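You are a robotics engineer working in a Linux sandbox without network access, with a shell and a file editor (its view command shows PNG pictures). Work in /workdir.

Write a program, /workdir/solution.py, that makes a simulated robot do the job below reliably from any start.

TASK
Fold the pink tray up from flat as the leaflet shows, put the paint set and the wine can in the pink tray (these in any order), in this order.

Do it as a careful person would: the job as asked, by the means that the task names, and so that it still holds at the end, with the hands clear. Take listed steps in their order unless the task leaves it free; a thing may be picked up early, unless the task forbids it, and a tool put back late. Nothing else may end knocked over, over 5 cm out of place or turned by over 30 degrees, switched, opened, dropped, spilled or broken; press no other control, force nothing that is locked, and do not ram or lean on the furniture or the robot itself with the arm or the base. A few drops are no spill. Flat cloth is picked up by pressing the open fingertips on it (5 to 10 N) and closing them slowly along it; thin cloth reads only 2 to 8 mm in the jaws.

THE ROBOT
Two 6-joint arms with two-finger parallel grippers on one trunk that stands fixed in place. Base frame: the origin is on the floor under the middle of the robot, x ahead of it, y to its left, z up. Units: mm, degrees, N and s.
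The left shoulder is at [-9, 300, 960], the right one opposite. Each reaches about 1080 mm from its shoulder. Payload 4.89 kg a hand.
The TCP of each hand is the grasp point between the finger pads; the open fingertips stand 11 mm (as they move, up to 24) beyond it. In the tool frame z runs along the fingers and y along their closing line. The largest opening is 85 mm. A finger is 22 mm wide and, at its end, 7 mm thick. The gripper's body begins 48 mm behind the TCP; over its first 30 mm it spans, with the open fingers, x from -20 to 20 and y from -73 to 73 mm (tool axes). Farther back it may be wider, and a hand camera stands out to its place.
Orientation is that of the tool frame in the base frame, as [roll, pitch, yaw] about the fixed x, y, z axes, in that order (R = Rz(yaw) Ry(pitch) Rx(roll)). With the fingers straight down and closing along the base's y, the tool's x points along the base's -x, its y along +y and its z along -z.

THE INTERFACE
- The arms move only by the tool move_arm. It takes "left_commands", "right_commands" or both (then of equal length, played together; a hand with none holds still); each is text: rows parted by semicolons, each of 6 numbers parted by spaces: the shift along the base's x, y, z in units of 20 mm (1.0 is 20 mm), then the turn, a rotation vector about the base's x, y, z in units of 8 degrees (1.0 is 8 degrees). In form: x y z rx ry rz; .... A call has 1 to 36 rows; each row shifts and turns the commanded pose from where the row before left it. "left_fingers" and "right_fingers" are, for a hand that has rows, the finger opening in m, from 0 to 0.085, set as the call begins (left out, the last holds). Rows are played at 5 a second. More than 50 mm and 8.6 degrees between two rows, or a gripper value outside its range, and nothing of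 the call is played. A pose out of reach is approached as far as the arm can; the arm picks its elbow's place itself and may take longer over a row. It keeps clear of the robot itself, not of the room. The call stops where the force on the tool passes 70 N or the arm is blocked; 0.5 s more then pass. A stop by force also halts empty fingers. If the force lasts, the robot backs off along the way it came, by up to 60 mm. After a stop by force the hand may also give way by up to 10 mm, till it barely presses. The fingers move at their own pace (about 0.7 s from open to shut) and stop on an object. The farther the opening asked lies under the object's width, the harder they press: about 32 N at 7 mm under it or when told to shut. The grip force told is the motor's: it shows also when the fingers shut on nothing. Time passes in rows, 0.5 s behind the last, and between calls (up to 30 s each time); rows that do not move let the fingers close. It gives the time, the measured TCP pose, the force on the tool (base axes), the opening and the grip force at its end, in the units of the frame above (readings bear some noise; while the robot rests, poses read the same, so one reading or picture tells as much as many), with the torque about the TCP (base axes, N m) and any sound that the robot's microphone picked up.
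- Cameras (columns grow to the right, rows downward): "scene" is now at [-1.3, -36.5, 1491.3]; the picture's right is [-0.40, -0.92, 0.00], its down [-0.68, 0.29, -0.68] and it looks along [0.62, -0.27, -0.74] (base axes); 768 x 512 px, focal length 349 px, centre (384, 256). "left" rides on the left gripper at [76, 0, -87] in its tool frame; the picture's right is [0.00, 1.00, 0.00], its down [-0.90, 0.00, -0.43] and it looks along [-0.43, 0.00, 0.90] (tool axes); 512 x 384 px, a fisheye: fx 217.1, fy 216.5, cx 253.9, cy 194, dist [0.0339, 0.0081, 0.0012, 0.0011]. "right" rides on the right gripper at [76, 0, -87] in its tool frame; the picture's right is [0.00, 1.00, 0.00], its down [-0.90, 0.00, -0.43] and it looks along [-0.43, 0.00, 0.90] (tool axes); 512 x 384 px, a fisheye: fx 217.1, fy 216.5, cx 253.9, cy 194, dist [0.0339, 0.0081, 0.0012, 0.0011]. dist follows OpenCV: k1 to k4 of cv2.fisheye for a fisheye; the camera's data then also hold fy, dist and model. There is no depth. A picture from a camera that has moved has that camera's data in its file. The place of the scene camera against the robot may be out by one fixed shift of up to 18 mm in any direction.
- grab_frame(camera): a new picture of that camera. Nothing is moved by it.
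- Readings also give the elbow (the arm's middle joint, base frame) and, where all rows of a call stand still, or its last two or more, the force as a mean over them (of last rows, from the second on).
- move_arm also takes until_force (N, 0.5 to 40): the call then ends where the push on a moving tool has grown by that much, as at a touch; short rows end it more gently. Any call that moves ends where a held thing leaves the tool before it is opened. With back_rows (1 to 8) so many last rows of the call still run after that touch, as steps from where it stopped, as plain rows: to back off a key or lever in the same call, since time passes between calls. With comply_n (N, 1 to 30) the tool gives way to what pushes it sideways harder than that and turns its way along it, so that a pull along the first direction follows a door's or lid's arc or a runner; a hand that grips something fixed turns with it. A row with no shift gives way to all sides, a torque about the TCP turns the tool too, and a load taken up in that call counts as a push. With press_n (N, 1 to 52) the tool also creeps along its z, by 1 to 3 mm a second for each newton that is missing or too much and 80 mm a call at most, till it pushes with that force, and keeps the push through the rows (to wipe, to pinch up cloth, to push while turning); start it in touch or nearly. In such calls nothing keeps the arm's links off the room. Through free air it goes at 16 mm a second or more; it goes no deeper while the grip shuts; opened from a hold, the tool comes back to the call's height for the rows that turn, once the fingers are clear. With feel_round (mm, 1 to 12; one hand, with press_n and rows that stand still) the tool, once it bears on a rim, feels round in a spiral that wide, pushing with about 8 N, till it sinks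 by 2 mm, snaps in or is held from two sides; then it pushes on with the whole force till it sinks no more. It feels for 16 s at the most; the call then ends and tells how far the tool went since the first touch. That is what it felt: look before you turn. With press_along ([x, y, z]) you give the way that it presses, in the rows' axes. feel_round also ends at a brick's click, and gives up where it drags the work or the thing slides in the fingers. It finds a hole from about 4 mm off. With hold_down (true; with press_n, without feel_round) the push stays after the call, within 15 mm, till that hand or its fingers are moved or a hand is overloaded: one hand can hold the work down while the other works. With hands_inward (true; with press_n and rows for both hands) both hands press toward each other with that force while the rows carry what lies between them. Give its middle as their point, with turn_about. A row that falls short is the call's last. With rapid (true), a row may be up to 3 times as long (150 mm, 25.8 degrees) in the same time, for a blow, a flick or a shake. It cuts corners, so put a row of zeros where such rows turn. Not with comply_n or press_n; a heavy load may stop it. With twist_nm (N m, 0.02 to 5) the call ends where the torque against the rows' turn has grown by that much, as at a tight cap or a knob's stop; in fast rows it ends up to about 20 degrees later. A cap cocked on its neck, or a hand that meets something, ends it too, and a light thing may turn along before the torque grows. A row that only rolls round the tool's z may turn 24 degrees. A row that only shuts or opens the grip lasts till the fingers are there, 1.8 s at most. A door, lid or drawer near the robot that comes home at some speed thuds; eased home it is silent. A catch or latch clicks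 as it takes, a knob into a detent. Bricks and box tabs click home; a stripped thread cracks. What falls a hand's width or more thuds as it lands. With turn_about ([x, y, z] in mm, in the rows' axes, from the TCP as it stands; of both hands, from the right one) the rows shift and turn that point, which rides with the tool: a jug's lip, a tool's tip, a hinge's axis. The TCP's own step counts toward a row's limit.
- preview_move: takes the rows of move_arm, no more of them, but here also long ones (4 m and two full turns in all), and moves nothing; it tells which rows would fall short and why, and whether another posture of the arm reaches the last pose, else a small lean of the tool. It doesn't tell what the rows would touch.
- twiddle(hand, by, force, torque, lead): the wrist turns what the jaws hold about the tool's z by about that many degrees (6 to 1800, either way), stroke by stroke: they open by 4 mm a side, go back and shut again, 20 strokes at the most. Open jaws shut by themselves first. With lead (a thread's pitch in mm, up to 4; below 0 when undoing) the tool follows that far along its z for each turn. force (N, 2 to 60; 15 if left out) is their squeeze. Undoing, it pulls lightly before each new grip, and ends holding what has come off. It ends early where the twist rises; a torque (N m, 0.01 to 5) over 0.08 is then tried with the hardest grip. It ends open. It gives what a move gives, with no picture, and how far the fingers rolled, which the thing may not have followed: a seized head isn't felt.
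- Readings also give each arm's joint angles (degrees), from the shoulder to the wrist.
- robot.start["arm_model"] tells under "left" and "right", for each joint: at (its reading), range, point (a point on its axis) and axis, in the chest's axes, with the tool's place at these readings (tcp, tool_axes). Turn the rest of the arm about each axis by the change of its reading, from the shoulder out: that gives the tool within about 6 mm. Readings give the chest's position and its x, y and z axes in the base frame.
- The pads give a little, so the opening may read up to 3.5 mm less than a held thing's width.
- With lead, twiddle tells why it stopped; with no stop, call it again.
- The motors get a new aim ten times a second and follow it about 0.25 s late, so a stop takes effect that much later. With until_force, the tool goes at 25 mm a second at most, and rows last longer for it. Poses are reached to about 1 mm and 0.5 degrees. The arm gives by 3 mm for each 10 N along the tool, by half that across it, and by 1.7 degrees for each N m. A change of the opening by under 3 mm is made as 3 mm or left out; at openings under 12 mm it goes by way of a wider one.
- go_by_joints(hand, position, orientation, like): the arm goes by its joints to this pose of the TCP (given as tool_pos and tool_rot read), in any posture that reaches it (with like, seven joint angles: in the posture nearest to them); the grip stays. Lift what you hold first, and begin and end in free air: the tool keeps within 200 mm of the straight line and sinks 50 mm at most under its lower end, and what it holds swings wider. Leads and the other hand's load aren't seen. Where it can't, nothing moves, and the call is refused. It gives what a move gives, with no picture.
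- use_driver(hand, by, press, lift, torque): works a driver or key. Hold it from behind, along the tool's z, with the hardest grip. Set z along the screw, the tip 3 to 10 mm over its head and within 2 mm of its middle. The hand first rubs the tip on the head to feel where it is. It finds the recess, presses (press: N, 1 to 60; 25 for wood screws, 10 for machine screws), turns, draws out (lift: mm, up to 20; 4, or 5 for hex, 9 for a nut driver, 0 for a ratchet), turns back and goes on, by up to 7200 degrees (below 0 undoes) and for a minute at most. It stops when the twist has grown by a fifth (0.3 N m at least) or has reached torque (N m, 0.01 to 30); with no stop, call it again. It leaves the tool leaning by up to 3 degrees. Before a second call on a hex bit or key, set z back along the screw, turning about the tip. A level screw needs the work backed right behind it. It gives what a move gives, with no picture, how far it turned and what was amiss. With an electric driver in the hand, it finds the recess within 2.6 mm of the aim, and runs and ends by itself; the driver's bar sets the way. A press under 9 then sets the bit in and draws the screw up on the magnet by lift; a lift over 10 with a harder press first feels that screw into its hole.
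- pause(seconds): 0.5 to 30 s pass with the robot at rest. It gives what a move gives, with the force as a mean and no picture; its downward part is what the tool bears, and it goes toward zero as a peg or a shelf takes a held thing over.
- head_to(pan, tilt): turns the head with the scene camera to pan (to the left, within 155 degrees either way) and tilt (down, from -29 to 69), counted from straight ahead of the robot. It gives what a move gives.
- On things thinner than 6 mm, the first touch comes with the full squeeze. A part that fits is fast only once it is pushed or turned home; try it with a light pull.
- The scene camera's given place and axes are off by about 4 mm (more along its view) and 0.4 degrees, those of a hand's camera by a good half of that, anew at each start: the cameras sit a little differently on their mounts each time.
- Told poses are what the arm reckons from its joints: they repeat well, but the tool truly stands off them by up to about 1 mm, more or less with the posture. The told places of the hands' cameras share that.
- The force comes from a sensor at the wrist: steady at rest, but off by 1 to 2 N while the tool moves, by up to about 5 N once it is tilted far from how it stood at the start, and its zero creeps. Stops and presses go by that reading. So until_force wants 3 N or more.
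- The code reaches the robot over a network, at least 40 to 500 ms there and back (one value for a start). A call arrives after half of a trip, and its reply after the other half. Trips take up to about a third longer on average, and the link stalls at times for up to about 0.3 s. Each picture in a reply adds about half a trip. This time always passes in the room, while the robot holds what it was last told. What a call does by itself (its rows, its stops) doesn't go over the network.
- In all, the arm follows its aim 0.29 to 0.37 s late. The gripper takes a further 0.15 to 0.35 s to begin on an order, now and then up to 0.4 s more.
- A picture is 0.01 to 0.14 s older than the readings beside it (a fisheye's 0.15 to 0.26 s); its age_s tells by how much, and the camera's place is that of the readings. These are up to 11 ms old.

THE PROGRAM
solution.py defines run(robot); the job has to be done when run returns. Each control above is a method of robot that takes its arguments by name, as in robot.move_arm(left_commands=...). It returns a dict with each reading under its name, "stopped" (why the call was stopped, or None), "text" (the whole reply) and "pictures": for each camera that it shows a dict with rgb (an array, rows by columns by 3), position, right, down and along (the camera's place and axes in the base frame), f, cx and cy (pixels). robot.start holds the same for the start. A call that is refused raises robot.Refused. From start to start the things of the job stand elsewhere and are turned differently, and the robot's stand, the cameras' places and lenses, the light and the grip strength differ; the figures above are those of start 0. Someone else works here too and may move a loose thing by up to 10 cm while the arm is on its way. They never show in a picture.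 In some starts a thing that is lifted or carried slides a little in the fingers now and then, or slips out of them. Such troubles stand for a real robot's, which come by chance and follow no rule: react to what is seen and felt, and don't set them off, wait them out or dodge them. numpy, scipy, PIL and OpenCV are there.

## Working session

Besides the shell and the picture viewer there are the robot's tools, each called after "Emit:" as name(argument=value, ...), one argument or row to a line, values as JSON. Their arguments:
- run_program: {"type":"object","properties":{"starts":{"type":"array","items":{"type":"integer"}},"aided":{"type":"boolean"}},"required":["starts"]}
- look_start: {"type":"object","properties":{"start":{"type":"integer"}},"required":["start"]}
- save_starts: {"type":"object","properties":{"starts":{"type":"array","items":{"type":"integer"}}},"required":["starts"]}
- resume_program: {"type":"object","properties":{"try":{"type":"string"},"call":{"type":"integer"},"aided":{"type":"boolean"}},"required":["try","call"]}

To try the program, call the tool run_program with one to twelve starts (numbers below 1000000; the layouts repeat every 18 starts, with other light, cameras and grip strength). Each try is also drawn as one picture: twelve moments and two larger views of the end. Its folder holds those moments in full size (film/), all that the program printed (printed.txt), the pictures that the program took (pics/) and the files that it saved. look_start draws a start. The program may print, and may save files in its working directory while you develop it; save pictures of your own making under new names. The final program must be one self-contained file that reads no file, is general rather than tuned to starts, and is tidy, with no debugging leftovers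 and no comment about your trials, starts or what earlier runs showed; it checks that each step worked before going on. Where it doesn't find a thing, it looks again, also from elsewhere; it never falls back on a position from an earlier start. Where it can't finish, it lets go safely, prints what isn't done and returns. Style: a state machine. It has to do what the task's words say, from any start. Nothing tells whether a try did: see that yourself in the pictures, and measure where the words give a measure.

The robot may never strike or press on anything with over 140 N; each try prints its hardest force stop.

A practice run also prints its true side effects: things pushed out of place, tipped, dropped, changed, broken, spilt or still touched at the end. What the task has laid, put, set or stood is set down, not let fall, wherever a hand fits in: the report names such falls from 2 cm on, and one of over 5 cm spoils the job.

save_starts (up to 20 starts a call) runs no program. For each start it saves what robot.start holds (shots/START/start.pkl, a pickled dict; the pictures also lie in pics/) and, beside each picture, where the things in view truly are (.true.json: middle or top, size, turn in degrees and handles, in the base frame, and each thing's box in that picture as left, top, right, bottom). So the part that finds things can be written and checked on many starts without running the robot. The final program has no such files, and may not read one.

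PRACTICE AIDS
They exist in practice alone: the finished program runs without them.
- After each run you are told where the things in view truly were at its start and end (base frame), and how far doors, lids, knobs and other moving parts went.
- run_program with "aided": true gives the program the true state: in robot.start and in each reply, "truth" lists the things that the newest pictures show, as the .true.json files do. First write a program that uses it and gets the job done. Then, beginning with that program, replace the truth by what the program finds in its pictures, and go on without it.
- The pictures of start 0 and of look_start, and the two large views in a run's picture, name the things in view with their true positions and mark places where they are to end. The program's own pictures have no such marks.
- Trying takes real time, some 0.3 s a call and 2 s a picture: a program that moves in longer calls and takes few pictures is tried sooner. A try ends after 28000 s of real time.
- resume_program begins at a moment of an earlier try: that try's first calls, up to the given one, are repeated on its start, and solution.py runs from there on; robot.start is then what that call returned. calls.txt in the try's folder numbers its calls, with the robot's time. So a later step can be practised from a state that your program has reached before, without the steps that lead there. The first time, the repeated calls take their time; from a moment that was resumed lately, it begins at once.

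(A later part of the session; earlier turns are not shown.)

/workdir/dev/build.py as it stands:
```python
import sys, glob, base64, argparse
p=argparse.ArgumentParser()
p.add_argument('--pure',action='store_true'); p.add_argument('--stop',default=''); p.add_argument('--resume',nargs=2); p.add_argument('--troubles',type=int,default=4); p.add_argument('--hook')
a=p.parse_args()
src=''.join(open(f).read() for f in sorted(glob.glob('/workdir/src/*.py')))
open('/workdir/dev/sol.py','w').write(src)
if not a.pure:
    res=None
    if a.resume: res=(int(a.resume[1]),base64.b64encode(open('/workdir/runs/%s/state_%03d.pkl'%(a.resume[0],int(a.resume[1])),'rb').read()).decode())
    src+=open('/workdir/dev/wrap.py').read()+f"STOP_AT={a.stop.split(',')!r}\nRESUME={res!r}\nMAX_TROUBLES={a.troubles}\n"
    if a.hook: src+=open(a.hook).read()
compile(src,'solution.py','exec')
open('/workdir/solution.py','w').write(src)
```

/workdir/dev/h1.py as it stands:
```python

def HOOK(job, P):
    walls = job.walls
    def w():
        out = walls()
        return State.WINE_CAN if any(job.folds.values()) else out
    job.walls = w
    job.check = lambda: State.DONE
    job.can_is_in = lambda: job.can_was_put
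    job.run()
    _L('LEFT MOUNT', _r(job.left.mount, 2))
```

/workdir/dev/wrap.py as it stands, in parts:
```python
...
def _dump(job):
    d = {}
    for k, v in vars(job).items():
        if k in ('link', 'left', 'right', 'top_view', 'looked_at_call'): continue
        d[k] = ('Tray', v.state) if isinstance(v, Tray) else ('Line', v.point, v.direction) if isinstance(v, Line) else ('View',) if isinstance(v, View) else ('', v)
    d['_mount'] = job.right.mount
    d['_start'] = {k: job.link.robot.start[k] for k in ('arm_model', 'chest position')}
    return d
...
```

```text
truly, at the start (base frame, mm): pink tray middle [696.0, -11.0, 741.0], turned 163.0 degrees; paint set middle [368.0, -4.0, 758.0], turned 134.0 degrees; pink tray inside top [694.0, -15.0, 742.0], turned 163.0 degrees; wine can middle [999.0, 54.0, 787.0], turned 112.0 degrees; leaflet middle [674.0, 272.0, 873.0], turned -2.0 degrees; pink tray right front ear middle [589.0, 121.0, 741.0], turned to -0.0 degrees (shut 90.0, open 0.0); pink tray left back ear middle [802.0, -142.0, 741.0], turned to -0.0 degrees (shut 90.0, open 0.0); pink tray back wall middle [668.0, -104.0, 741.0], turned to -0.0 degrees (shut 90.0, open 0.0); pink tray right inner wall middle [511.0, 45.0, 741.0], turned to -0.0 degrees (shut 90.0, open 0.0); pink tray right wall top middle [537.0, 37.0, 741.0], turned to -0.0 degrees (shut 90.0, open 0.0); pink tray right outer wall middle [564.0, 29.0, 741.0], turned to 0.0 degrees (shut 90.0, open 0.0); pink tray front wall middle [723.0, 82.0, 741.0], turned to -0.0 degrees (shut 90.0, open 0.0); pink tray right back ear middle [534.0, -62.0, 741.0], turned to -0.0 degrees (shut 90.0, open 0.0); pink tray left outer wall middle [827.0, -50.0, 741.0], turned to 0.0 degrees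 (shut 90.0, open 0.0); pink tray left wall top middle [854.0, -58.0, 741.0], turned to -0.0 degrees (shut 90.0, open 0.0)
truly, at the end (base frame, mm): pink tray middle [696.0, -11.0, 741.0], turned 163.0 degrees; paint set middle [368.0, -4.0, 758.0], turned 134.0 degrees; pink tray inside top [694.0, -15.0, 742.0], turned 163.0 degrees; wine can middle [999.0, 54.0, 787.0], turned 112.0 degrees; leaflet middle [674.0, 272.0, 873.0], turned -2.0 degrees; pink tray right front ear middle [589.0, 121.0, 741.0], turned to -0.0 degrees (shut 90.0, open 0.0); pink tray left back ear middle [802.0, -142.0, 741.0], turned to -0.0 degrees (shut 90.0, open 0.0); pink tray back wall middle [668.0, -104.0, 741.0], turned to -0.0 degrees (shut 90.0, open 0.0); pink tray right inner wall middle [511.0, 45.0, 741.0], turned to -0.0 degrees (shut 90.0, open 0.0); pink tray right wall top middle [537.0, 37.0, 741.0], turned to -0.0 degrees (shut 90.0, open 0.0); pink tray right outer wall middle [564.0, 29.0, 741.0], turned to 0.0 degrees (shut 90.0, open 0.0); pink tray front wall middle [723.0, 82.0, 741.0], turned to -0.0 degrees (shut 90.0, open 0.0); pink tray right back ear middle [534.0, -62.0, 741.0], turned to -0.0 degrees (shut 90.0, open 0.0); pink tray left outer wall middle [827.0, -50.0, 741.0], turned to 0.0 degrees (shut 90.0, open 0.0); pink tray left wall top middle [854.0, -58.0, 741.0], turned to -0.0 degrees (shut 90.0, open 0.0)
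truly, parts that move: pink tray right front ear turns from 90 (shut) to 0 (open) degrees: -0 at the start, -0 to -0 on the way, -0 at the end; pink tray left back ear turns from 90 (shut) to 0 (open) degrees: -0 at the start, -0 to -0 on the way, -0 at the end; pink tray back wall turns from 90 (shut) to 0 (open) degrees: -0 at the start, -0 to -0 on the way, -0 at the end; pink tray right inner wall turns from 90 (shut) to 0 (open) degrees: -0 at the start, -0 to -0 on the way, -0 at the end; pink tray right wall top turns from 90 (shut) to 0 (open) degrees: -0 at the start, -0 to -0 on the way, -0 at the end; pink tray right outer wall turns from 90 (shut) to 0 (open) degrees: 0 at the start, 0 to 0 on the way, 0 at the end; pink tray front wall turns from 90 (shut) to 0 (open) degrees: -0 at the start, -0 to -0 on the way, -0 at the end; pink tray right back ear turns from 90 (shut) to 0 (open) degrees: -0 at the start, -0 to -0 on the way, -0 at the end
Traceback (most recent call last):
  File "solution.py", line 1606, in run
    try: HOOK(job, P)
         ~~~~^^^^^^^^
  File "solution.py", line 1623, in HOOK
    job.run()
    ~~~~~~~^^
  File "solution.py", line 788, in run
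    state = handlers[state]()
  File "solution.py", line 1561, in w
    _pk.dump((name, _dump(self)), open('state_%03d.pkl' % P.n, 'wb'))
    ~~~~~~~~^^^^^^^^^^^^^^^^^^^^^^^^^^^^^^^^^^^^^^^^^^^^^^^^^^^^^^^^^
AttributeError: Can't get local object 'HOOK.<locals>.w'

start 60: the program ran to its end; ended at 0 s after 0 calls; force stops 0; side effects: none; picture: runs/031_start60/film.png
truly, at the start (base frame, mm): pink tray middle [746.0, -159.0, 741.0], turned 33.0 degrees; paint set middle [391.0, -169.0, 758.0], turned 42.0 degrees; pink tray inside top [744.0, -156.0, 742.0], turned 33.0 degrees; wine can middle [1006.0, -242.0, 787.0], turned -49.0 degrees; leaflet middle [626.0, 177.0, 873.0], turned -14.0 degrees; pink tray left inner wall middle [585.0, -266.0, 741.0], turned to 0.0 degrees (shut 90.0, open 0.0); pink tray left wall top middle [608.0, -250.0, 741.0], turned to 0.0 degrees (shut 90.0, open 0.0); pink tray back wall middle [693.0, -78.0, 741.0], turned to 0.0 degrees (shut 90.0, open 0.0); pink tray left back ear middle [577.0, -157.0, 741.0], turned to 0.0 degrees (shut 90.0, open 0.0); pink tray left front ear middle [682.0, -316.0, 741.0], turned to 0.0 degrees (shut 90.0, open 0.0); pink tray left outer wall middle [632.0, -235.0, 741.0], turned to 0.0 degrees (shut 90.0, open 0.0); pink tray right back ear middle [811.0, -2.0, 741.0], turned to 0.0 degrees (shut 90.0, open 0.0)
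truly, at the end (base frame, mm): pink tray middle [746.0, -159.0, 741.0], turned 33.0 degrees; paint set middle [391.0, -169.0, 758.0], turned 42.0 degrees; pink tray inside top [744.0, -156.0, 742.0], turned 33.0 degrees; wine can middle [1006.0, -242.0, 787.0], turned -49.0 degrees; leaflet middle [626.0, 177.0, 873.0], turned -14.0 degrees; pink tray left inner wall middle [585.0, -266.0, 741.0], turned to 0.0 degrees (shut 90.0, open 0.0); pink tray left wall top middle [608.0, -250.0, 741.0], turned to 0.0 degrees (shut 90.0, open 0.0); pink tray back wall middle [693.0, -78.0, 741.0], turned to 0.0 degrees (shut 90.0, open 0.0); pink tray left back ear middle [577.0, -157.0, 741.0], turned to 0.0 degrees (shut 90.0, open 0.0); pink tray left front ear middle [682.0, -316.0, 741.0], turned to 0.0 degrees (shut 90.0, open 0.0); pink tray left outer wall middle [632.0, -235.0, 741.0], turned to 0.0 degrees (shut 90.0, open 0.0); pink tray right back ear middle [811.0, -2.0, 741.0], turned to 0.0 degrees (shut 90.0, open 0.0)
truly, parts that move: pink tray left inner wall turns from 90 (shut) to 0 (open) degrees: 0 at the start, 0 to 0 on the way, 0 at the end; pink tray left wall top turns from 90 (shut) to 0 (open) degrees: 0 at the start, 0 to 0 on the way, 0 at the end; pink tray back wall turns from 90 (shut) to 0 (open) degrees: 0 at the start, 0 to 0 on the way, 0 at the end; pink tray left back ear turns from 90 (shut) to 0 (open) degrees: 0 at the start, 0 to 0 on the way, 0 at the end; pink tray left front ear turns from 90 (shut) to 0 (open) degrees: 0 at the start, 0 to 0 on the way, 0 at the end; pink tray left outer wall turns from 90 (shut) to 0 (open) degrees: 0 at the start, 0 to 0 on the way, 0 at the end; pink tray right back ear turns from 90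 (shut) to 0 (open) degrees: 0 at the start, 0 to 0 on the way, 0 at the end
Traceback (most recent call last):
  File "solution.py", line 1606, in run
    try: HOOK(job, P)
         ~~~~^^^^^^^^
  File "solution.py", line 1623, in HOOK
    job.run()
    ~~~~~~~^^
  File "solution.py", line 788, in run
    state = handlers[state]()
  File "solution.py", line 1561, in w
    _pk.dump((name, _dump(self)), open('state_%03d.pkl' % P.n, 'wb'))
    ~~~~~~~~^^^^^^^^^^^^^^^^^^^^^^^^^^^^^^^^^^^^^^^^^^^^^^^^^^^^^^^^^
AttributeError: Can't get local object 'HOOK.<locals>.w'

start 61: the program ran to its end; ended at 0 s after 0 calls; force stops 0; side effects: none; picture: runs/031_start61/film.png
truly, at the start (base frame, mm): pink tray middle [740.0, -53.0, 741.0], turned 16.0 degrees; paint set middle [463.0, 25.0, 758.0], turned -116.0 degrees; pink tray inside top [739.0, -49.0, 742.0], turned 16.0 degrees; wine can middle [1033.0, 113.0, 787.0], turned 91.0 degrees; leaflet middle [719.0, 323.0, 873.0], turned -10.0 degrees; pink tray left front ear middle [633.0, -184.0, 741.0], turned to -0.0 degrees (shut 90.0, open 0.0); pink tray left back ear middle [579.0, 0.0, 741.0], turned to -0.0 degrees (shut 90.0, open 0.0); pink tray back wall middle [713.0, 41.0, 741.0], turned to -0.0 degrees (shut 90.0, open 0.0); pink tray left inner wall middle [555.0, -107.0, 741.0], turned to -0.0 degrees (shut 90.0, open 0.0); pink tray left wall top middle [582.0, -99.0, 741.0], turned to -0.0 degrees (shut 90.0, open 0.0); pink tray left outer wall middle [609.0, -91.0, 741.0], turned to 0.0 degrees (shut 90.0, open 0.0); pink tray front wall middle [768.0, -146.0, 741.0], turned to -0.0 degrees (shut 90.0, open 0.0); pink tray right back ear middle [848.0, 79.0, 741.0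], turned to -0.0 degrees (shut 90.0, open 0.0); pink tray right outer wall middle [872.0, -14.0, 741.0], turned to 0.0 degrees (shut 90.0, open 0.0); pink tray right wall top middle [899.0, -6.0, 741.0], turned to -0.0 degrees (shut 90.0, open 0.0); pink tray right front ear middle [902.0, -105.0, 741.0], turned to -0.0 degrees (shut 90.0, open 0.0)
truly, at the end (base frame, mm): pink tray middle [740.0, -53.0, 741.0], turned 16.0 degrees; paint set middle [463.0, 25.0, 758.0], turned -116.0 degrees; pink tray inside top [739.0, -49.0, 742.0], turned 16.0 degrees; wine can middle [1033.0, 113.0, 787.0], turned 91.0 degrees; leaflet middle [719.0, 323.0, 873.0], turned -10.0 degrees; pink tray left front ear middle [633.0, -184.0, 741.0], turned to -0.0 degrees (shut 90.0, open 0.0); pink tray left back ear middle [579.0, 0.0, 741.0], turned to -0.0 degrees (shut 90.0, open 0.0); pink tray back wall middle [713.0, 41.0, 741.0], turned to -0.0 degrees (shut 90.0, open 0.0); pink tray left inner wall middle [555.0, -107.0, 741.0], turned to -0.0 degrees (shut 90.0, open 0.0); pink tray left wall top middle [582.0, -99.0, 741.0], turned to -0.0 degrees (shut 90.0, open 0.0); pink tray left outer wall middle [609.0, -91.0, 741.0], turned to 0.0 degrees (shut 90.0, open 0.0); pink tray front wall middle [768.0, -146.0, 741.0], turned to -0.0 degrees (shut 90.0, open 0.0); pink tray right back ear middle [848.0, 79.0, 741.0], turned to -0.0 degrees (shut 90.0, open 0.0); pink tray right outer wall middle [872.0, -14.0, 741.0], turned to 0.0 degrees (shut 90.0, open 0.0); pink tray right wall top middle [899.0, -6.0, 741.0], turned to -0.0 degrees (shut 90.0, open 0.0); pink tray right front ear middle [902.0, -105.0, 741.0], turned to -0.0 degrees (shut 90.0, open 0.0)
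truly, parts that move: pink tray left front ear turns from 90 (shut) to 0 (open) degrees: -0 at the start, -0 to -0 on the way, -0 at the end; pink tray left back ear turns from 90 (shut) to 0 (open) degrees: -0 at the start, -0 to -0 on the way, -0 at the end; pink tray back wall turns from 90 (shut) to 0 (open) degrees: -0 at the start, -0 to -0 on the way, -0 at the end; pink tray left inner wall turns from 90 (shut) to 0 (open) degrees: -0 at the start, -0 to -0 on the way, -0 at the end; pink tray left wall top turns from 90 (shut) to 0 (open) degrees: -0 at the start, -0 to -0 on the way, -0 at the end; pink tray left outer wall turns from 90 (shut) to 0 (open) degrees: 0 at the start, 0 to 0 on the way, 0 at the end; pink tray front wall turns from 90 (shut) to 0 (open) degrees: -0 at the start, -0 to -0 on the way, -0 at the end; pink tray right back ear turns from 90 (shut) to 0 (open) degrees: -0 at the start, -0 to -0 on the way, -0 at the end
Traceback (most recent call last):
  File "solution.py", line 1606, in run
    try: HOOK(job, P)
         ~~~~^^^^^^^^
  File "solution.py", line 1623, in HOOK
    job.run()
    ~~~~~~~^^
  File "solution.py", line 788, in run
    state = handlers[state]()
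  File "solution.py", line 1561, in w
    _pk.dump((name, _dump(self)), open('state_%03d.pkl' % P.n, 'wb'))
    ~~~~~~~~^^^^^^^^^^^^^^^^^^^^^^^^^^^^^^^^^^^^^^^^^^^^^^^^^^^^^^^^^
AttributeError: Can't get local object 'HOOK.<locals>.w'

start 62: the program ran to its end; ended at 0 s after 0 calls; force stops 0; side effects: none; picture: runs/031_start62/film.png
truly, at the start (base frame, mm): pink tray middle [762.0, 10.0, 741.0], turned 27.0 degrees; paint set middle [417.0, -28.0, 758.0], turned -59.0 degrees; pink tray inside top [761.0, 13.0, 742.0], turned 27.0 degrees; wine can middle [1033.0, 124.0, 787.0], turned -49.0 degrees; leaflet middle [593.0, 283.0, 873.0], turned 9.0 degrees; pink tray left front ear middle [680.0, -138.0, 741.0], turned to -0.0 degrees (shut 90.0, open 0.0); pink tray left inner wall middle [590.0, -77.0, 741.0], turned to -0.0 degrees (shut 90.0, open 0.0); pink tray left wall top middle [615.0, -64.0, 741.0], turned to -0.0 degrees (shut 90.0, open 0.0); pink tray left outer wall middle [640.0, -51.0, 741.0], turned to 0.0 degrees (shut 90.0, open 0.0); pink tray front wall middle [806.0, -77.0, 741.0], turned to -0.0 degrees (shut 90.0, open 0.0); pink tray back wall middle [719.0, 97.0, 741.0], turned to -0.0 degrees (shut 90.0, open 0.0); pink tray left back ear middle [594.0, 33.0, 741.0], turned to -0.0 degrees (shut 90.0, open 0.0); pink tray right back ear middle [845.0, 158.0, 741.0], turned to -0.0 degrees (shut 90.0, open 0.0)
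truly, at the end (base frame, mm): pink tray middle [762.0, 10.0, 741.0], turned 27.0 degrees; paint set middle [417.0, -28.0, 758.0], turned -59.0 degrees; pink tray inside top [761.0, 13.0, 742.0], turned 27.0 degrees; wine can middle [1033.0, 124.0, 787.0], turned -49.0 degrees; leaflet middle [593.0, 283.0, 873.0], turned 9.0 degrees; pink tray left front ear middle [680.0, -138.0, 741.0], turned to -0.0 degrees (shut 90.0, open 0.0); pink tray left inner wall middle [590.0, -77.0, 741.0], turned to -0.0 degrees (shut 90.0, open 0.0); pink tray left wall top middle [615.0, -64.0, 741.0], turned to -0.0 degrees (shut 90.0, open 0.0); pink tray left outer wall middle [640.0, -51.0, 741.0], turned to 0.0 degrees (shut 90.0, open 0.0); pink tray front wall middle [806.0, -77.0, 741.0], turned to -0.0 degrees (shut 90.0, open 0.0); pink tray back wall middle [719.0, 97.0, 741.0], turned to -0.0 degrees (shut 90.0, open 0.0); pink tray left back ear middle [594.0, 33.0, 741.0], turned to -0.0 degrees (shut 90.0, open 0.0); pink tray right back ear middle [845.0, 158.0, 741.0], turned to -0.0 degrees (shut 90.0, open 0.0)
truly, parts that move: pink tray left front ear turns from 90 (shut) to 0 (open) degrees: -0 at the start, -0 to -0 on the way, -0 at the end; pink tray left inner wall turns from 90 (shut) to 0 (open) degrees: -0 at the start, -0 to -0 on the way, -0 at the end; pink tray left wall top turns from 90 (shut) to 0 (open) degrees: -0 at the start, -0 to -0 on the way, -0 at the end; pink tray left outer wall turns from 90 (shut) to 0 (open) degrees: 0 at the start, 0 to 0 on the way, 0 at the end; pink tray front wall turns from 90 (shut) to 0 (open) degrees: -0 at the start, -0 to -0 on the way, -0 at the end; pink tray back wall turns from 90 (shut) to 0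 (open) degrees: -0 at the start, -0 to -0 on the way, -0 at the end; pink tray left back ear turns from 90 (shut) to 0 (open) degrees: -0 at the start, -0 to -0 on the way, -0 at the end; pink tray right back ear turns from 90 (shut) to 0 (open) degrees: -0 at the start, -0 to -0 on the way, -0 at the end
Traceback (most recent call last):
  File "solution.py", line 1606, in run
    try: HOOK(job, P)
         ~~~~^^^^^^^^
  File "solution.py", line 1623, in HOOK
    job.run()
    ~~~~~~~^^
  File "solution.py", line 788, in run
    state = handlers[state]()
  File "solution.py", line 1561, in w
    _pk.dump((name, _dump(self)), open('state_%03d.pkl' % P.n, 'wb'))
    ~~~~~~~~^^^^^^^^^^^^^^^^^^^^^^^^^^^^^^^^^^^^^^^^^^^^^^^^^^^^^^^^^
AttributeError: Can't get local object 'HOOK.<locals>.w'

start 63: the program ran to its end; ended at 0 s after 0 calls; force stops 0; side effects: none; picture: runs/031_start63/film.png
truly, at the start (base frame, mm): pink tray middle [726.0, -87.0, 741.0], turned 138.0 degrees; paint set middle [420.0, -127.0, 758.0], turned 87.0 degrees; pink tray inside top [723.0, -90.0, 742.0], turned 138.0 degrees; wine can middle [921.0, 97.0, 787.0], turned -111.0 degrees; leaflet middle [596.0, 242.0, 873.0], turned -15.0 degrees; pink tray right inner wall middle [581.0, 41.0, 741.0], turned to -0.0 degrees (shut 90.0, open 0.0); pink tray right wall top middle [602.0, 22.0, 741.0], turned to -0.0 degrees (shut 90.0, open 0.0); pink tray right front ear middle [684.0, 77.0, 741.0], turned to -0.0 degrees (shut 90.0, open 0.0); pink tray right outer wall middle [623.0, 4.0, 741.0], turned to 0.0 degrees (shut 90.0, open 0.0); pink tray left back ear middle [767.0, -252.0, 741.0], turned to -0.0 degrees (shut 90.0, open 0.0); pink tray right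 back ear middle [558.0, -66.0, 741.0], turned to -0.0 degrees (shut 90.0, open 0.0); pink tray back wall middle [662.0, -160.0, 741.0], turned to -0.0 degrees (shut 90.0, open 0.0); pink tray left outer wall middle [828.0, -178.0, 741.0], turned to 0.0 degrees (shut 90.0, open 0.0); pink tray left wall top middle [850.0, -197.0, 741.0], turned to -0.0 degrees (shut 90.0, open 0.0); pink tray left inner wall middle [871.0, -215.0, 741.0], turned to -0.0 degrees (shut 90.0, open 0.0); pink tray front wall middle [790.0, -14.0, 741.0], turned to -0.0 degrees (shut 90.0, open 0.0)
truly, at the end (base frame, mm): pink tray middle [726.0, -87.0, 741.0], turned 138.0 degrees; paint set middle [420.0, -127.0, 758.0], turned 87.0 degrees; pink tray inside top [723.0, -90.0, 742.0], turned 138.0 degrees; wine can middle [921.0, 97.0, 787.0], turned -111.0 degrees; leaflet middle [596.0, 242.0, 873.0], turned -15.0 degrees; pink tray right inner wall middle [581.0, 41.0, 741.0], turned to -0.0 degrees (shut 90.0, open 0.0); pink tray right wall top middle [602.0, 22.0, 741.0], turned to -0.0 degrees (shut 90.0, open 0.0); pink tray right front ear middle [684.0, 77.0, 741.0], turned to -0.0 degrees (shut 90.0, open 0.0); pink tray right outer wall middle [623.0, 4.0, 741.0], turned to 0.0 degrees (shut 90.0, open 0.0); pink tray left back ear middle [767.0, -252.0, 741.0], turned to -0.0 degrees (shut 90.0, open 0.0); pink tray right back ear middle [558.0, -66.0, 741.0], turned to -0.0 degrees (shut 90.0, open 0.0); pink tray back wall middle [662.0, -160.0, 741.0], turned to -0.0 degrees (shut 90.0, open 0.0); pink tray left outer wall middle [828.0, -178.0, 741.0], turned to 0.0 degrees (shut 90.0, open 0.0); pink tray left wall top middle [850.0, -197.0, 741.0], turned to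 -0.0 degrees (shut 90.0, open 0.0); pink tray left inner wall middle [871.0, -215.0, 741.0], turned to -0.0 degrees (shut 90.0, open 0.0); pink tray front wall middle [790.0, -14.0, 741.0], turned to -0.0 degrees (shut 90.0, open 0.0)
truly, parts that move: pink tray right inner wall turns from 90 (shut) to 0 (open) degrees: -0 at the start, -0 to -0 on the way, -0 at the end; pink tray right wall top turns from 90 (shut) to 0 (open) degrees: -0 at the start, -0 to -0 on the way, -0 at the end; pink tray right front ear turns from 90 (shut) to 0 (open) degrees: -0 at the start, -0 to -0 on the way, -0 at the end; pink tray right outer wall turns from 90 (shut) to 0 (open) degrees: 0 at the start, 0 to 0 on the way, 0 at the end; pink tray left back ear turns from 90 (shut) to 0 (open) degrees: -0 at the start, -0 to -0 on the way, -0 at the end; pink tray right back ear turns from 90 (shut) to 0 (open) degrees: -0 at the start, -0 to -0 on the way, -0 at the end; pink tray back wall turns from 90 (shut) to 0 (open) degrees: -0 at the start, -0 to -0 on the way, -0 at the end; pink tray left outer wall turns from 90 (shut) to 0 (open) degrees: 0 at the start, 0 to 0 on the way, 0 at the end
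Traceback (most recent call last):
  File "solution.py", line 1606, in run
    try: HOOK(job, P)
         ~~~~^^^^^^^^
  File "solution.py", line 1623, in HOOK
    job.run()
    ~~~~~~~^^
  File "solution.py", line 788, in run
    state = handlers[state]()
  File "solution.py", line 1561, in w
    _pk.dump((name, _dump(self)), open('state_%03d.pkl' % P.n, 'wb'))
    ~~~~~~~~^^^^^^^^^^^^^^^^^^^^^^^^^^^^^^^^^^^^^^^^^^^^^^^^^^^^^^^^^
AttributeError: Can't get local object 'HOOK.<locals>.w'

start 65: the program ran to its end; ended at 0 s after 0 calls; force stops 0; side effects: none; picture: runs/031_start65/film.png
truly, at the start (base frame, mm): pink tray middle [659.0, -28.0, 741.0], turned 0.0 degrees; paint set middle [327.0, 30.0, 758.0], turned -171.0 degrees; pink tray inside top [659.0, -24.0, 742.0], turned 0.0 degrees; wine can middle [1050.0, 64.0, 787.0], turned -9.0 degrees; leaflet middle [594.0, 277.0, 873.0], turned -21.0 degrees; pink tray left back ear middle [518.0, 67.0, 741.0], turned to -0.0 degrees (shut 90.0, open 0.0); pink tray left front ear middle [519.0, -125.0, 741.0], turned to -0.0 degrees (shut 90.0, open 0.0); pink tray front wall middle [660.0, -125.0, 741.0], turned to -0.0 degrees (shut 90.0, open 0.0); pink tray back wall middle [658.0, 69.0, 741.0], turned to -0.0 degrees (shut 90.0, open 0.0); pink tray left outer wall middle [522.0, -29.0, 741.0], turned to 0.0 degrees (shut 90.0, open 0.0); pink tray left wall top middle [493.0, -29.0, 741.0], turned to -0.0 degrees (shut 90.0, open 0.0); pink tray left inner wall middle [465.0, -29.0, 741.0], turned to -0.0 degrees (shut 90.0, open 0.0); pink tray right front ear middle [800.0, -122.0, 741.0], turned to -0.0 degrees (shut 90.0, open 0.0); pink tray right back ear middle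 [798.0, 69.0, 741.0], turned to -0.0 degrees (shut 90.0, open 0.0); pink tray right outer wall middle [796.0, -27.0, 741.0], turned to 0.0 degrees (shut 90.0, open 0.0); pink tray right wall top middle [824.0, -26.0, 741.0], turned to -0.0 degrees (shut 90.0, open 0.0)
truly, at the end (base frame, mm): pink tray middle [659.0, -28.0, 741.0], turned 0.0 degrees; paint set middle [327.0, 30.0, 758.0], turned -171.0 degrees; pink tray inside top [659.0, -24.0, 742.0], turned 0.0 degrees; wine can middle [1050.0, 64.0, 787.0], turned -9.0 degrees; leaflet middle [594.0, 277.0, 873.0], turned -21.0 degrees; pink tray left back ear middle [518.0, 67.0, 741.0], turned to -0.0 degrees (shut 90.0, open 0.0); pink tray left front ear middle [519.0, -125.0, 741.0], turned to -0.0 degrees (shut 90.0, open 0.0); pink tray front wall middle [660.0, -125.0, 741.0], turned to -0.0 degrees (shut 90.0, open 0.0); pink tray back wall middle [658.0, 69.0, 741.0], turned to -0.0 degrees (shut 90.0, open 0.0); pink tray left outer wall middle [522.0, -29.0, 741.0], turned to 0.0 degrees (shut 90.0, open 0.0); pink tray left wall top middle [493.0, -29.0, 741.0], turned to -0.0 degrees (shut 90.0, open 0.0); pink tray left inner wall middle [465.0, -29.0, 741.0], turned to -0.0 degrees (shut 90.0, open 0.0); pink tray right front ear middle [800.0, -122.0, 741.0], turned to -0.0 degrees (shut 90.0, open 0.0); pink tray right back ear middle [798.0, 69.0, 741.0], turned to -0.0 degrees (shut 90.0, open 0.0); pink tray right outer wall middle [796.0, -27.0, 741.0], turned to 0.0 degrees (shut 90.0, open 0.0); pink tray right wall top middle [824.0, -26.0, 741.0], turned to -0.0 degrees (shut 90.0, open 0.0)
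truly, parts that move: pink tray left back ear turns from 90 (shut) to 0 (open) degrees: -0 at the start, -0 to -0 on the way, -0 at the end; pink tray left front ear turns from 90 (shut) to 0 (open) degrees: -0 at the start, -0 to -0 on the way, -0 at the end; pink tray front wall turns from 90 (shut) to 0 (open) degrees: -0 at the start, -0 to -0 on the way, -0 at the end; pink tray back wall turns from 90 (shut) to 0 (open) degrees: -0 at the start, -0 to -0 on the way, -0 at the end; pink tray left outer wall turns from 90 (shut) to 0 (open) degrees: 0 at the start, 0 to 0 on the way, 0 at the end; pink tray left wall top turns from 90 (shut) to 0 (open) degrees: -0 at the start, -0 to -0 on the way, -0 at the end; pink tray left inner wall turns from 90 (shut) to 0 (open) degrees: -0 at the start, -0 to -0 on the way, -0 at the end; pink tray right front ear turns from 90 (shut) to 0 (open) degrees: -0 at the start, -0 to -0 on the way, -0 at the end
Traceback (most recent call last):
  File "solution.py", line 1606, in run
    try: HOOK(job, P)
         ~~~~^^^^^^^^
  File "solution.py", line 1623, in HOOK
    job.run()
    ~~~~~~~^^
  File "solution.py", line 788, in run
    state = handlers[state]()
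  File "solution.py", line 1561, in w
    _pk.dump((name, _dump(self)), open('state_%03d.pkl' % P.n, 'wb'))
    ~~~~~~~~^^^^^^^^^^^^^^^^^^^^^^^^^^^^^^^^^^^^^^^^^^^^^^^^^^^^^^^^^
AttributeError: Can't get local object 'HOOK.<locals>.w'

start 67: the program ran to its end; ended at 0 s after 0 calls; force stops 0; side effects: none; picture: runs/031_start67/film.png
truly, at the start (base frame, mm): pink tray middle [586.0, -61.0, 741.0], turned -146.0 degrees; paint set middle [316.0, -24.0, 758.0], turned -41.0 degrees; pink tray inside top [589.0, -64.0, 742.0], turned -146.0 degrees; wine can middle [1018.0, -12.0, 787.0], turned 153.0 degrees; pink tray right back ear middle [525.0, -219.0, 741.0], turned to -0.0 degrees (shut 90.0, open 0.0); leaflet middle [790.0, 228.0, 873.0], turned -2.0 degrees; pink tray back wall middle [641.0, -141.0, 741.0], turned to -0.0 degrees (shut 90.0, open 0.0); pink tray right outer wall middle [473.0, -138.0, 741.0], turned to 0.0 degrees (shut 90.0, open 0.0); pink tray right wall top middle [450.0, -154.0, 741.0], turned to -0.0 degrees (shut 90.0, open 0.0); pink tray right inner wall middle [427.0, -170.0, 741.0], turned to -0.0 degrees (shut 90.0, open 0.0); pink tray left front ear middle [648.0, 97.0, 741.0], turned to -0.0 degrees (shut 90.0, open 0.0); pink tray right front ear middle [417.0, -61.0, 741.0], turned to -0.0 degrees (shut 90.0, open 0.0); pink tray left back ear middle [756.0, -60.0, 741.0], turned to -0.0 degrees (shut 90.0, open 0.0); pink tray left inner wall middle [746.0, 48.0, 741.0], turned to -0.0 degrees (shut 90.0, open 0.0); pink tray front wall middle [531.0, 20.0, 741.0], turned to -0.0 degrees (shut 90.0, open 0.0); pink tray left wall top middle [723.0, 33.0, 741.0], turned to -0.0 degrees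 (shut 90.0, open 0.0)
truly, at the end (base frame, mm): pink tray middle [586.0, -61.0, 741.0], turned -146.0 degrees; paint set middle [316.0, -24.0, 758.0], turned -41.0 degrees; pink tray inside top [589.0, -64.0, 742.0], turned -146.0 degrees; wine can middle [1018.0, -12.0, 787.0], turned 153.0 degrees; pink tray right back ear middle [525.0, -219.0, 741.0], turned to -0.0 degrees (shut 90.0, open 0.0); leaflet middle [790.0, 228.0, 873.0], turned -2.0 degrees; pink tray back wall middle [641.0, -141.0, 741.0], turned to -0.0 degrees (shut 90.0, open 0.0); pink tray right outer wall middle [473.0, -138.0, 741.0], turned to 0.0 degrees (shut 90.0, open 0.0); pink tray right wall top middle [450.0, -154.0, 741.0], turned to -0.0 degrees (shut 90.0, open 0.0); pink tray right inner wall middle [427.0, -170.0, 741.0], turned to -0.0 degrees (shut 90.0, open 0.0); pink tray left front ear middle [648.0, 97.0, 741.0], turned to -0.0 degrees (shut 90.0, open 0.0); pink tray right front ear middle [417.0, -61.0, 741.0], turned to -0.0 degrees (shut 90.0, open 0.0); pink tray left back ear middle [756.0, -60.0, 741.0], turned to -0.0 degrees (shut 90.0, open 0.0); pink tray left inner wall middle [746.0, 48.0, 741.0], turned to -0.0 degrees (shut 90.0, open 0.0); pink tray front wall middle [531.0, 20.0, 741.0], turned to -0.0 degrees (shut 90.0, open 0.0); pink tray left wall top middle [723.0, 33.0, 741.0], turned to -0.0 degrees (shut 90.0, open 0.0)
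truly, parts that move: pink tray right back ear turns from 90 (shut) to 0 (open) degrees: -0 at the start, -0 to -0 on the way, -0 at the end; pink tray back wall turns from 90 (shut) to 0 (open) degrees: -0 at the start, -0 to -0 on the way, -0 at the end; pink tray right outer wall turns from 90 (shut) to 0 (open) degrees: 0 at the start, 0 to 0 on the way, 0 at the end; pink tray right wall top turns from 90 (shut) to 0 (open) degrees: -0 at the start, -0 to -0 on the way, -0 at the end; pink tray right inner wall turns from 90 (shut) to 0 (open) degrees: -0 at the start, -0 to -0 on the way, -0 at the end; pink tray left front ear turns from 90 (shut) to 0 (open) degrees: -0 at the start, -0 to -0 on the way, -0 at the end; pink tray right front ear turns from 90 (shut) to 0 (open) degrees: -0 at the start, -0 to -0 on the way, -0 at the end; pink tray left back ear turns from 90 (shut) to 0 (open) degrees: -0 at the start, -0 to -0 on the way, -0 at the end
Traceback (most recent call last):
  File "solution.py", line 1606, in run
    try: HOOK(job, P)
         ~~~~^^^^^^^^
  File "solution.py", line 1623, in HOOK
    job.run()
    ~~~~~~~^^
  File "solution.py", line 788, in run
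    state = handlers[state]()
  File "solution.py", line 1561, in w
    _pk.dump((name, _dump(self)), open('state_%03d.pkl' % P.n, 'wb'))
    ~~~~~~~~^^^^^^^^^^^^^^^^^^^^^^^^^^^^^^^^^^^^^^^^^^^^^^^^^^^^^^^^^
AttributeError: Can't get local object 'HOOK.<locals>.w'

start 70: the program ran to its end; ended at 0 s after 0 calls; force stops 0; side effects: none; picture: runs/031_start70/film.png
truly, at the start (base frame, mm): pink tray middle [695.0, -141.0, 741.0], turned -157.0 degrees; paint set middle [405.0, -14.0, 758.0], turned 29.0 degrees; pink tray inside top [696.0, -145.0, 742.0], turned -157.0 degrees; wine can middle [1041.0, 35.0, 787.0], turned 67.0 degrees; leaflet middle [733.0, 178.0, 873.0], turned 1.0 degrees; pink tray right back ear middle [603.0, -283.0, 741.0], turned to -0.0 degrees (shut 90.0, open 0.0); pink tray right inner wall middle [517.0, -215.0, 741.0], turned to -0.0 degrees (shut 90.0, open 0.0); pink tray right wall top middle [542.0, -205.0, 741.0], turned to -0.0 degrees (shut 90.0, open 0.0); pink tray right outer wall middle [569.0, -194.0, 741.0], turned to 0.0 degrees (shut 90.0, open 0.0); pink tray back wall middle [732.0, -230.0, 741.0], turned to -0.0 degrees (shut 90.0, open 0.0); pink tray front wall middle [657.0, -51.0, 741.0], turned to -0.0 degrees (shut 90.0, open 0.0); pink tray left front ear middle [787.0, 1.0, 741.0], turned to -0.0 degrees (shut 90.0, open 0.0); pink tray right front ear middle [529.0, -107.0, 741.0], turned to -0.0 degrees (shut 90.0, open 0.0); pink tray left back ear middle [861.0, -175.0, 741.0], turned to -0.0 degrees (shut 90.0, open 0.0)
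truly, at the end (base frame, mm): pink tray middle [695.0, -141.0, 741.0], turned -157.0 degrees; paint set middle [405.0, -14.0, 758.0], turned 29.0 degrees; pink tray inside top [696.0, -145.0, 742.0], turned -157.0 degrees; wine can middle [1041.0, 35.0, 787.0], turned 67.0 degrees; leaflet middle [733.0, 178.0, 873.0], turned 1.0 degrees; pink tray right back ear middle [603.0, -283.0, 741.0], turned to -0.0 degrees (shut 90.0, open 0.0); pink tray right inner wall middle [517.0, -215.0, 741.0], turned to -0.0 degrees (shut 90.0, open 0.0); pink tray right wall top middle [542.0, -205.0, 741.0], turned to -0.0 degrees (shut 90.0, open 0.0); pink tray right outer wall middle [569.0, -194.0, 741.0], turned to 0.0 degrees (shut 90.0, open 0.0); pink tray back wall middle [732.0, -230.0, 741.0], turned to -0.0 degrees (shut 90.0, open 0.0); pink tray front wall middle [657.0, -51.0, 741.0], turned to -0.0 degrees (shut 90.0, open 0.0); pink tray left front ear middle [787.0, 1.0, 741.0], turned to -0.0 degrees (shut 90.0, open 0.0); pink tray right front ear middle [529.0, -107.0, 741.0], turned to -0.0 degrees (shut 90.0, open 0.0); pink tray left back ear middle [861.0, -175.0, 741.0], turned to -0.0 degrees (shut 90.0, open 0.0)
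truly, parts that move: pink tray right back ear turns from 90 (shut) to 0 (open) degrees: -0 at the start, -0 to -0 on the way, -0 at the end; pink tray right inner wall turns from 90 (shut) to 0 (open) degrees: -0 at the start, -0 to -0 on the way, -0 at the end; pink tray right wall top turns from 90 (shut) to 0 (open) degrees: -0 at the start, -0 to -0 on the way, -0 at the end; pink tray right outer wall turns from 90 (shut) to 0 (open) degrees: 0 at the start, 0 to 0 on the way, 0 at the end; pink tray back wall turns from 90 (shut) to 0 (open) degrees: -0 at the start, -0 to -0 on the way, -0 at the end; pink tray front wall turns from 90 (shut) to 0 (open) degrees: -0 at the start, -0 to -0 on the way, -0 at the end; pink tray left front ear turns from 90 (shut) to 0 (open) degrees: -0 at the start, -0 to -0 on the way, -0 at the end; pink tray right front ear turns from 90 (shut) to 0 (open) degrees: -0 at the start, -0 to -0 on the way, -0 at the end
Traceback (most recent call last):
  File "solution.py", line 1606, in run
    try: HOOK(job, P)
         ~~~~^^^^^^^^
  File "solution.py", line 1623, in HOOK
    job.run()
    ~~~~~~~^^
  File "solution.py", line 788, in run
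    state = handlers[state]()
  File "solution.py", line 1561, in w
    _pk.dump((name, _dump(self)), open('state_%03d.pkl' % P.n, 'wb'))
    ~~~~~~~~^^^^^^^^^^^^^^^^^^^^^^^^^^^^^^^^^^^^^^^^^^^^^^^^^^^^^^^^^
AttributeError: Can't get local object 'HOOK.<locals>.w'

start 71: the program ran to its end; ended at 0 s after 0 calls; force stops 0; side effects: none; picture: runs/031_start71/film.png
truly, at the start (base frame, mm): pink tray middle [680.0, 31.0, 741.0], turned -42.0 degrees; paint set middle [393.0, -11.0, 758.0], turned -48.0 degrees; pink tray inside top [682.0, 34.0, 742.0], turned -42.0 degrees; wine can middle [994.0, -19.0, 787.0], turned 103.0 degrees; pink tray left back ear middle [639.0, 195.0, 741.0], turned to -0.0 degrees (shut 90.0, open 0.0); pink tray left inner wall middle [536.0, 160.0, 741.0], turned to -0.0 degrees (shut 90.0, open 0.0); pink tray left wall top middle [557.0, 141.0, 741.0], turned to -0.0 degrees (shut 90.0, open 0.0); leaflet middle [730.0, 354.0, 873.0], turned -13.0 degrees; pink tray left outer wall middle [578.0, 122.0, 741.0], turned to 0.0 degrees (shut 90.0, open 0.0); pink tray left front ear middle [512.0, 53.0, 741.0], turned to -0.0 degrees (shut 90.0, open 0.0); pink tray right front ear middle [721.0, -134.0, 741.0], turned to -0.0 degrees (shut 90.0, open 0.0); pink tray back wall middle [744.0, 103.0, 741.0], turned to -0.0 degrees (shut 90.0, open 0.0); pink tray right wall top middle [803.0, -79.0, 741.0], turned to -0.0 degrees (shut 90.0, open 0.0); pink tray right inner wall middle [824.0, -98.0, 741.0], turned to -0.0 degrees (shut 90.0, open 0.0); pink tray right outer wall middle [782.0, -60.0, 741.0], turned to 0.0 degrees (shut 90.0, open 0.0); pink tray front wall middle [615.0, -42.0, 741.0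], turned to -0.0 degrees (shut 90.0, open 0.0)
truly, at the end (base frame, mm): pink tray middle [680.0, 31.0, 741.0], turned -42.0 degrees; paint set middle [393.0, -11.0, 758.0], turned -48.0 degrees; pink tray inside top [682.0, 34.0, 742.0], turned -42.0 degrees; wine can middle [994.0, -19.0, 787.0], turned 103.0 degrees; pink tray left back ear middle [639.0, 195.0, 741.0], turned to -0.0 degrees (shut 90.0, open 0.0); pink tray left inner wall middle [536.0, 160.0, 741.0], turned to -0.0 degrees (shut 90.0, open 0.0); pink tray left wall top middle [557.0, 141.0, 741.0], turned to -0.0 degrees (shut 90.0, open 0.0); leaflet middle [730.0, 354.0, 873.0], turned -13.0 degrees; pink tray left outer wall middle [578.0, 122.0, 741.0], turned to 0.0 degrees (shut 90.0, open 0.0); pink tray left front ear middle [512.0, 53.0, 741.0], turned to -0.0 degrees (shut 90.0, open 0.0); pink tray right front ear middle [721.0, -134.0, 741.0], turned to -0.0 degrees (shut 90.0, open 0.0); pink tray back wall middle [744.0, 103.0, 741.0], turned to -0.0 degrees (shut 90.0, open 0.0); pink tray right wall top middle [803.0, -79.0, 741.0], turned to -0.0 degrees (shut 90.0, open 0.0); pink tray right inner wall middle [824.0, -98.0, 741.0], turned to -0.0 degrees (shut 90.0, open 0.0); pink tray right outer wall middle [782.0, -60.0, 741.0], turned to 0.0 degrees (shut 90.0, open 0.0); pink tray front wall middle [615.0, -42.0, 741.0], turned to -0.0 degrees (shut 90.0, open 0.0)
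truly, parts that move: pink tray left back ear turns from 90 (shut) to 0 (open) degrees: -0 at the start, -0 to -0 on the way, -0 at the end; pink tray left inner wall turns from 90 (shut) to 0 (open) degrees: -0 at the start, -0 to -0 on the way, -0 at the end; pink tray left wall top turns from 90 (shut) to 0 (open) degrees: -0 at the start, -0 to -0 on the way, -0 at the end; pink tray left outer wall turns from 90 (shut) to 0 (open) degrees: 0 at the start, 0 to 0 on the way, 0 at the end; pink tray left front ear turns from 90 (shut) to 0 (open) degrees: -0 at the start, -0 to -0 on the way, -0 at the end; pink tray right front ear turns from 90 (shut) to 0 (open) degrees: -0 at the start, -0 to -0 on the way, -0 at the end; pink tray back wall turns from 90 (shut) to 0 (open) degrees: -0 at the start, -0 to -0 on the way, -0 at the end; pink tray right wall top turns from 90 (shut) to 0 (open) degrees: -0 at the start, -0 to -0 on the way, -0 at the end
Traceback (most recent call last):
  File "solution.py", line 1606, in run
    try: HOOK(job, P)
         ~~~~^^^^^^^^
  File "solution.py", line 1623, in HOOK
    job.run()
    ~~~~~~~^^
  File "solution.py", line 788, in run
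    state = handlers[state]()
  File "solution.py", line 1561, in w
    _pk.dump((name, _dump(self)), open('state_%03d.pkl' % P.n, 'wb'))
    ~~~~~~~~^^^^^^^^^^^^^^^^^^^^^^^^^^^^^^^^^^^^^^^^^^^^^^^^^^^^^^^^^
AttributeError: Can't get local object 'HOOK.<locals>.w'
```

```bash
cd /workdir && sed -i "s/if k in ('link', 'left', 'right', 'top_view', 'looked_at_call'): continue/if callable(v) or k in ('link', 'left', 'right', 'top_view', 'looked_at_call'): continue/" dev/wrap.py && python dev/build.py --hook dev/h1.py
```

```text
(no output)
```

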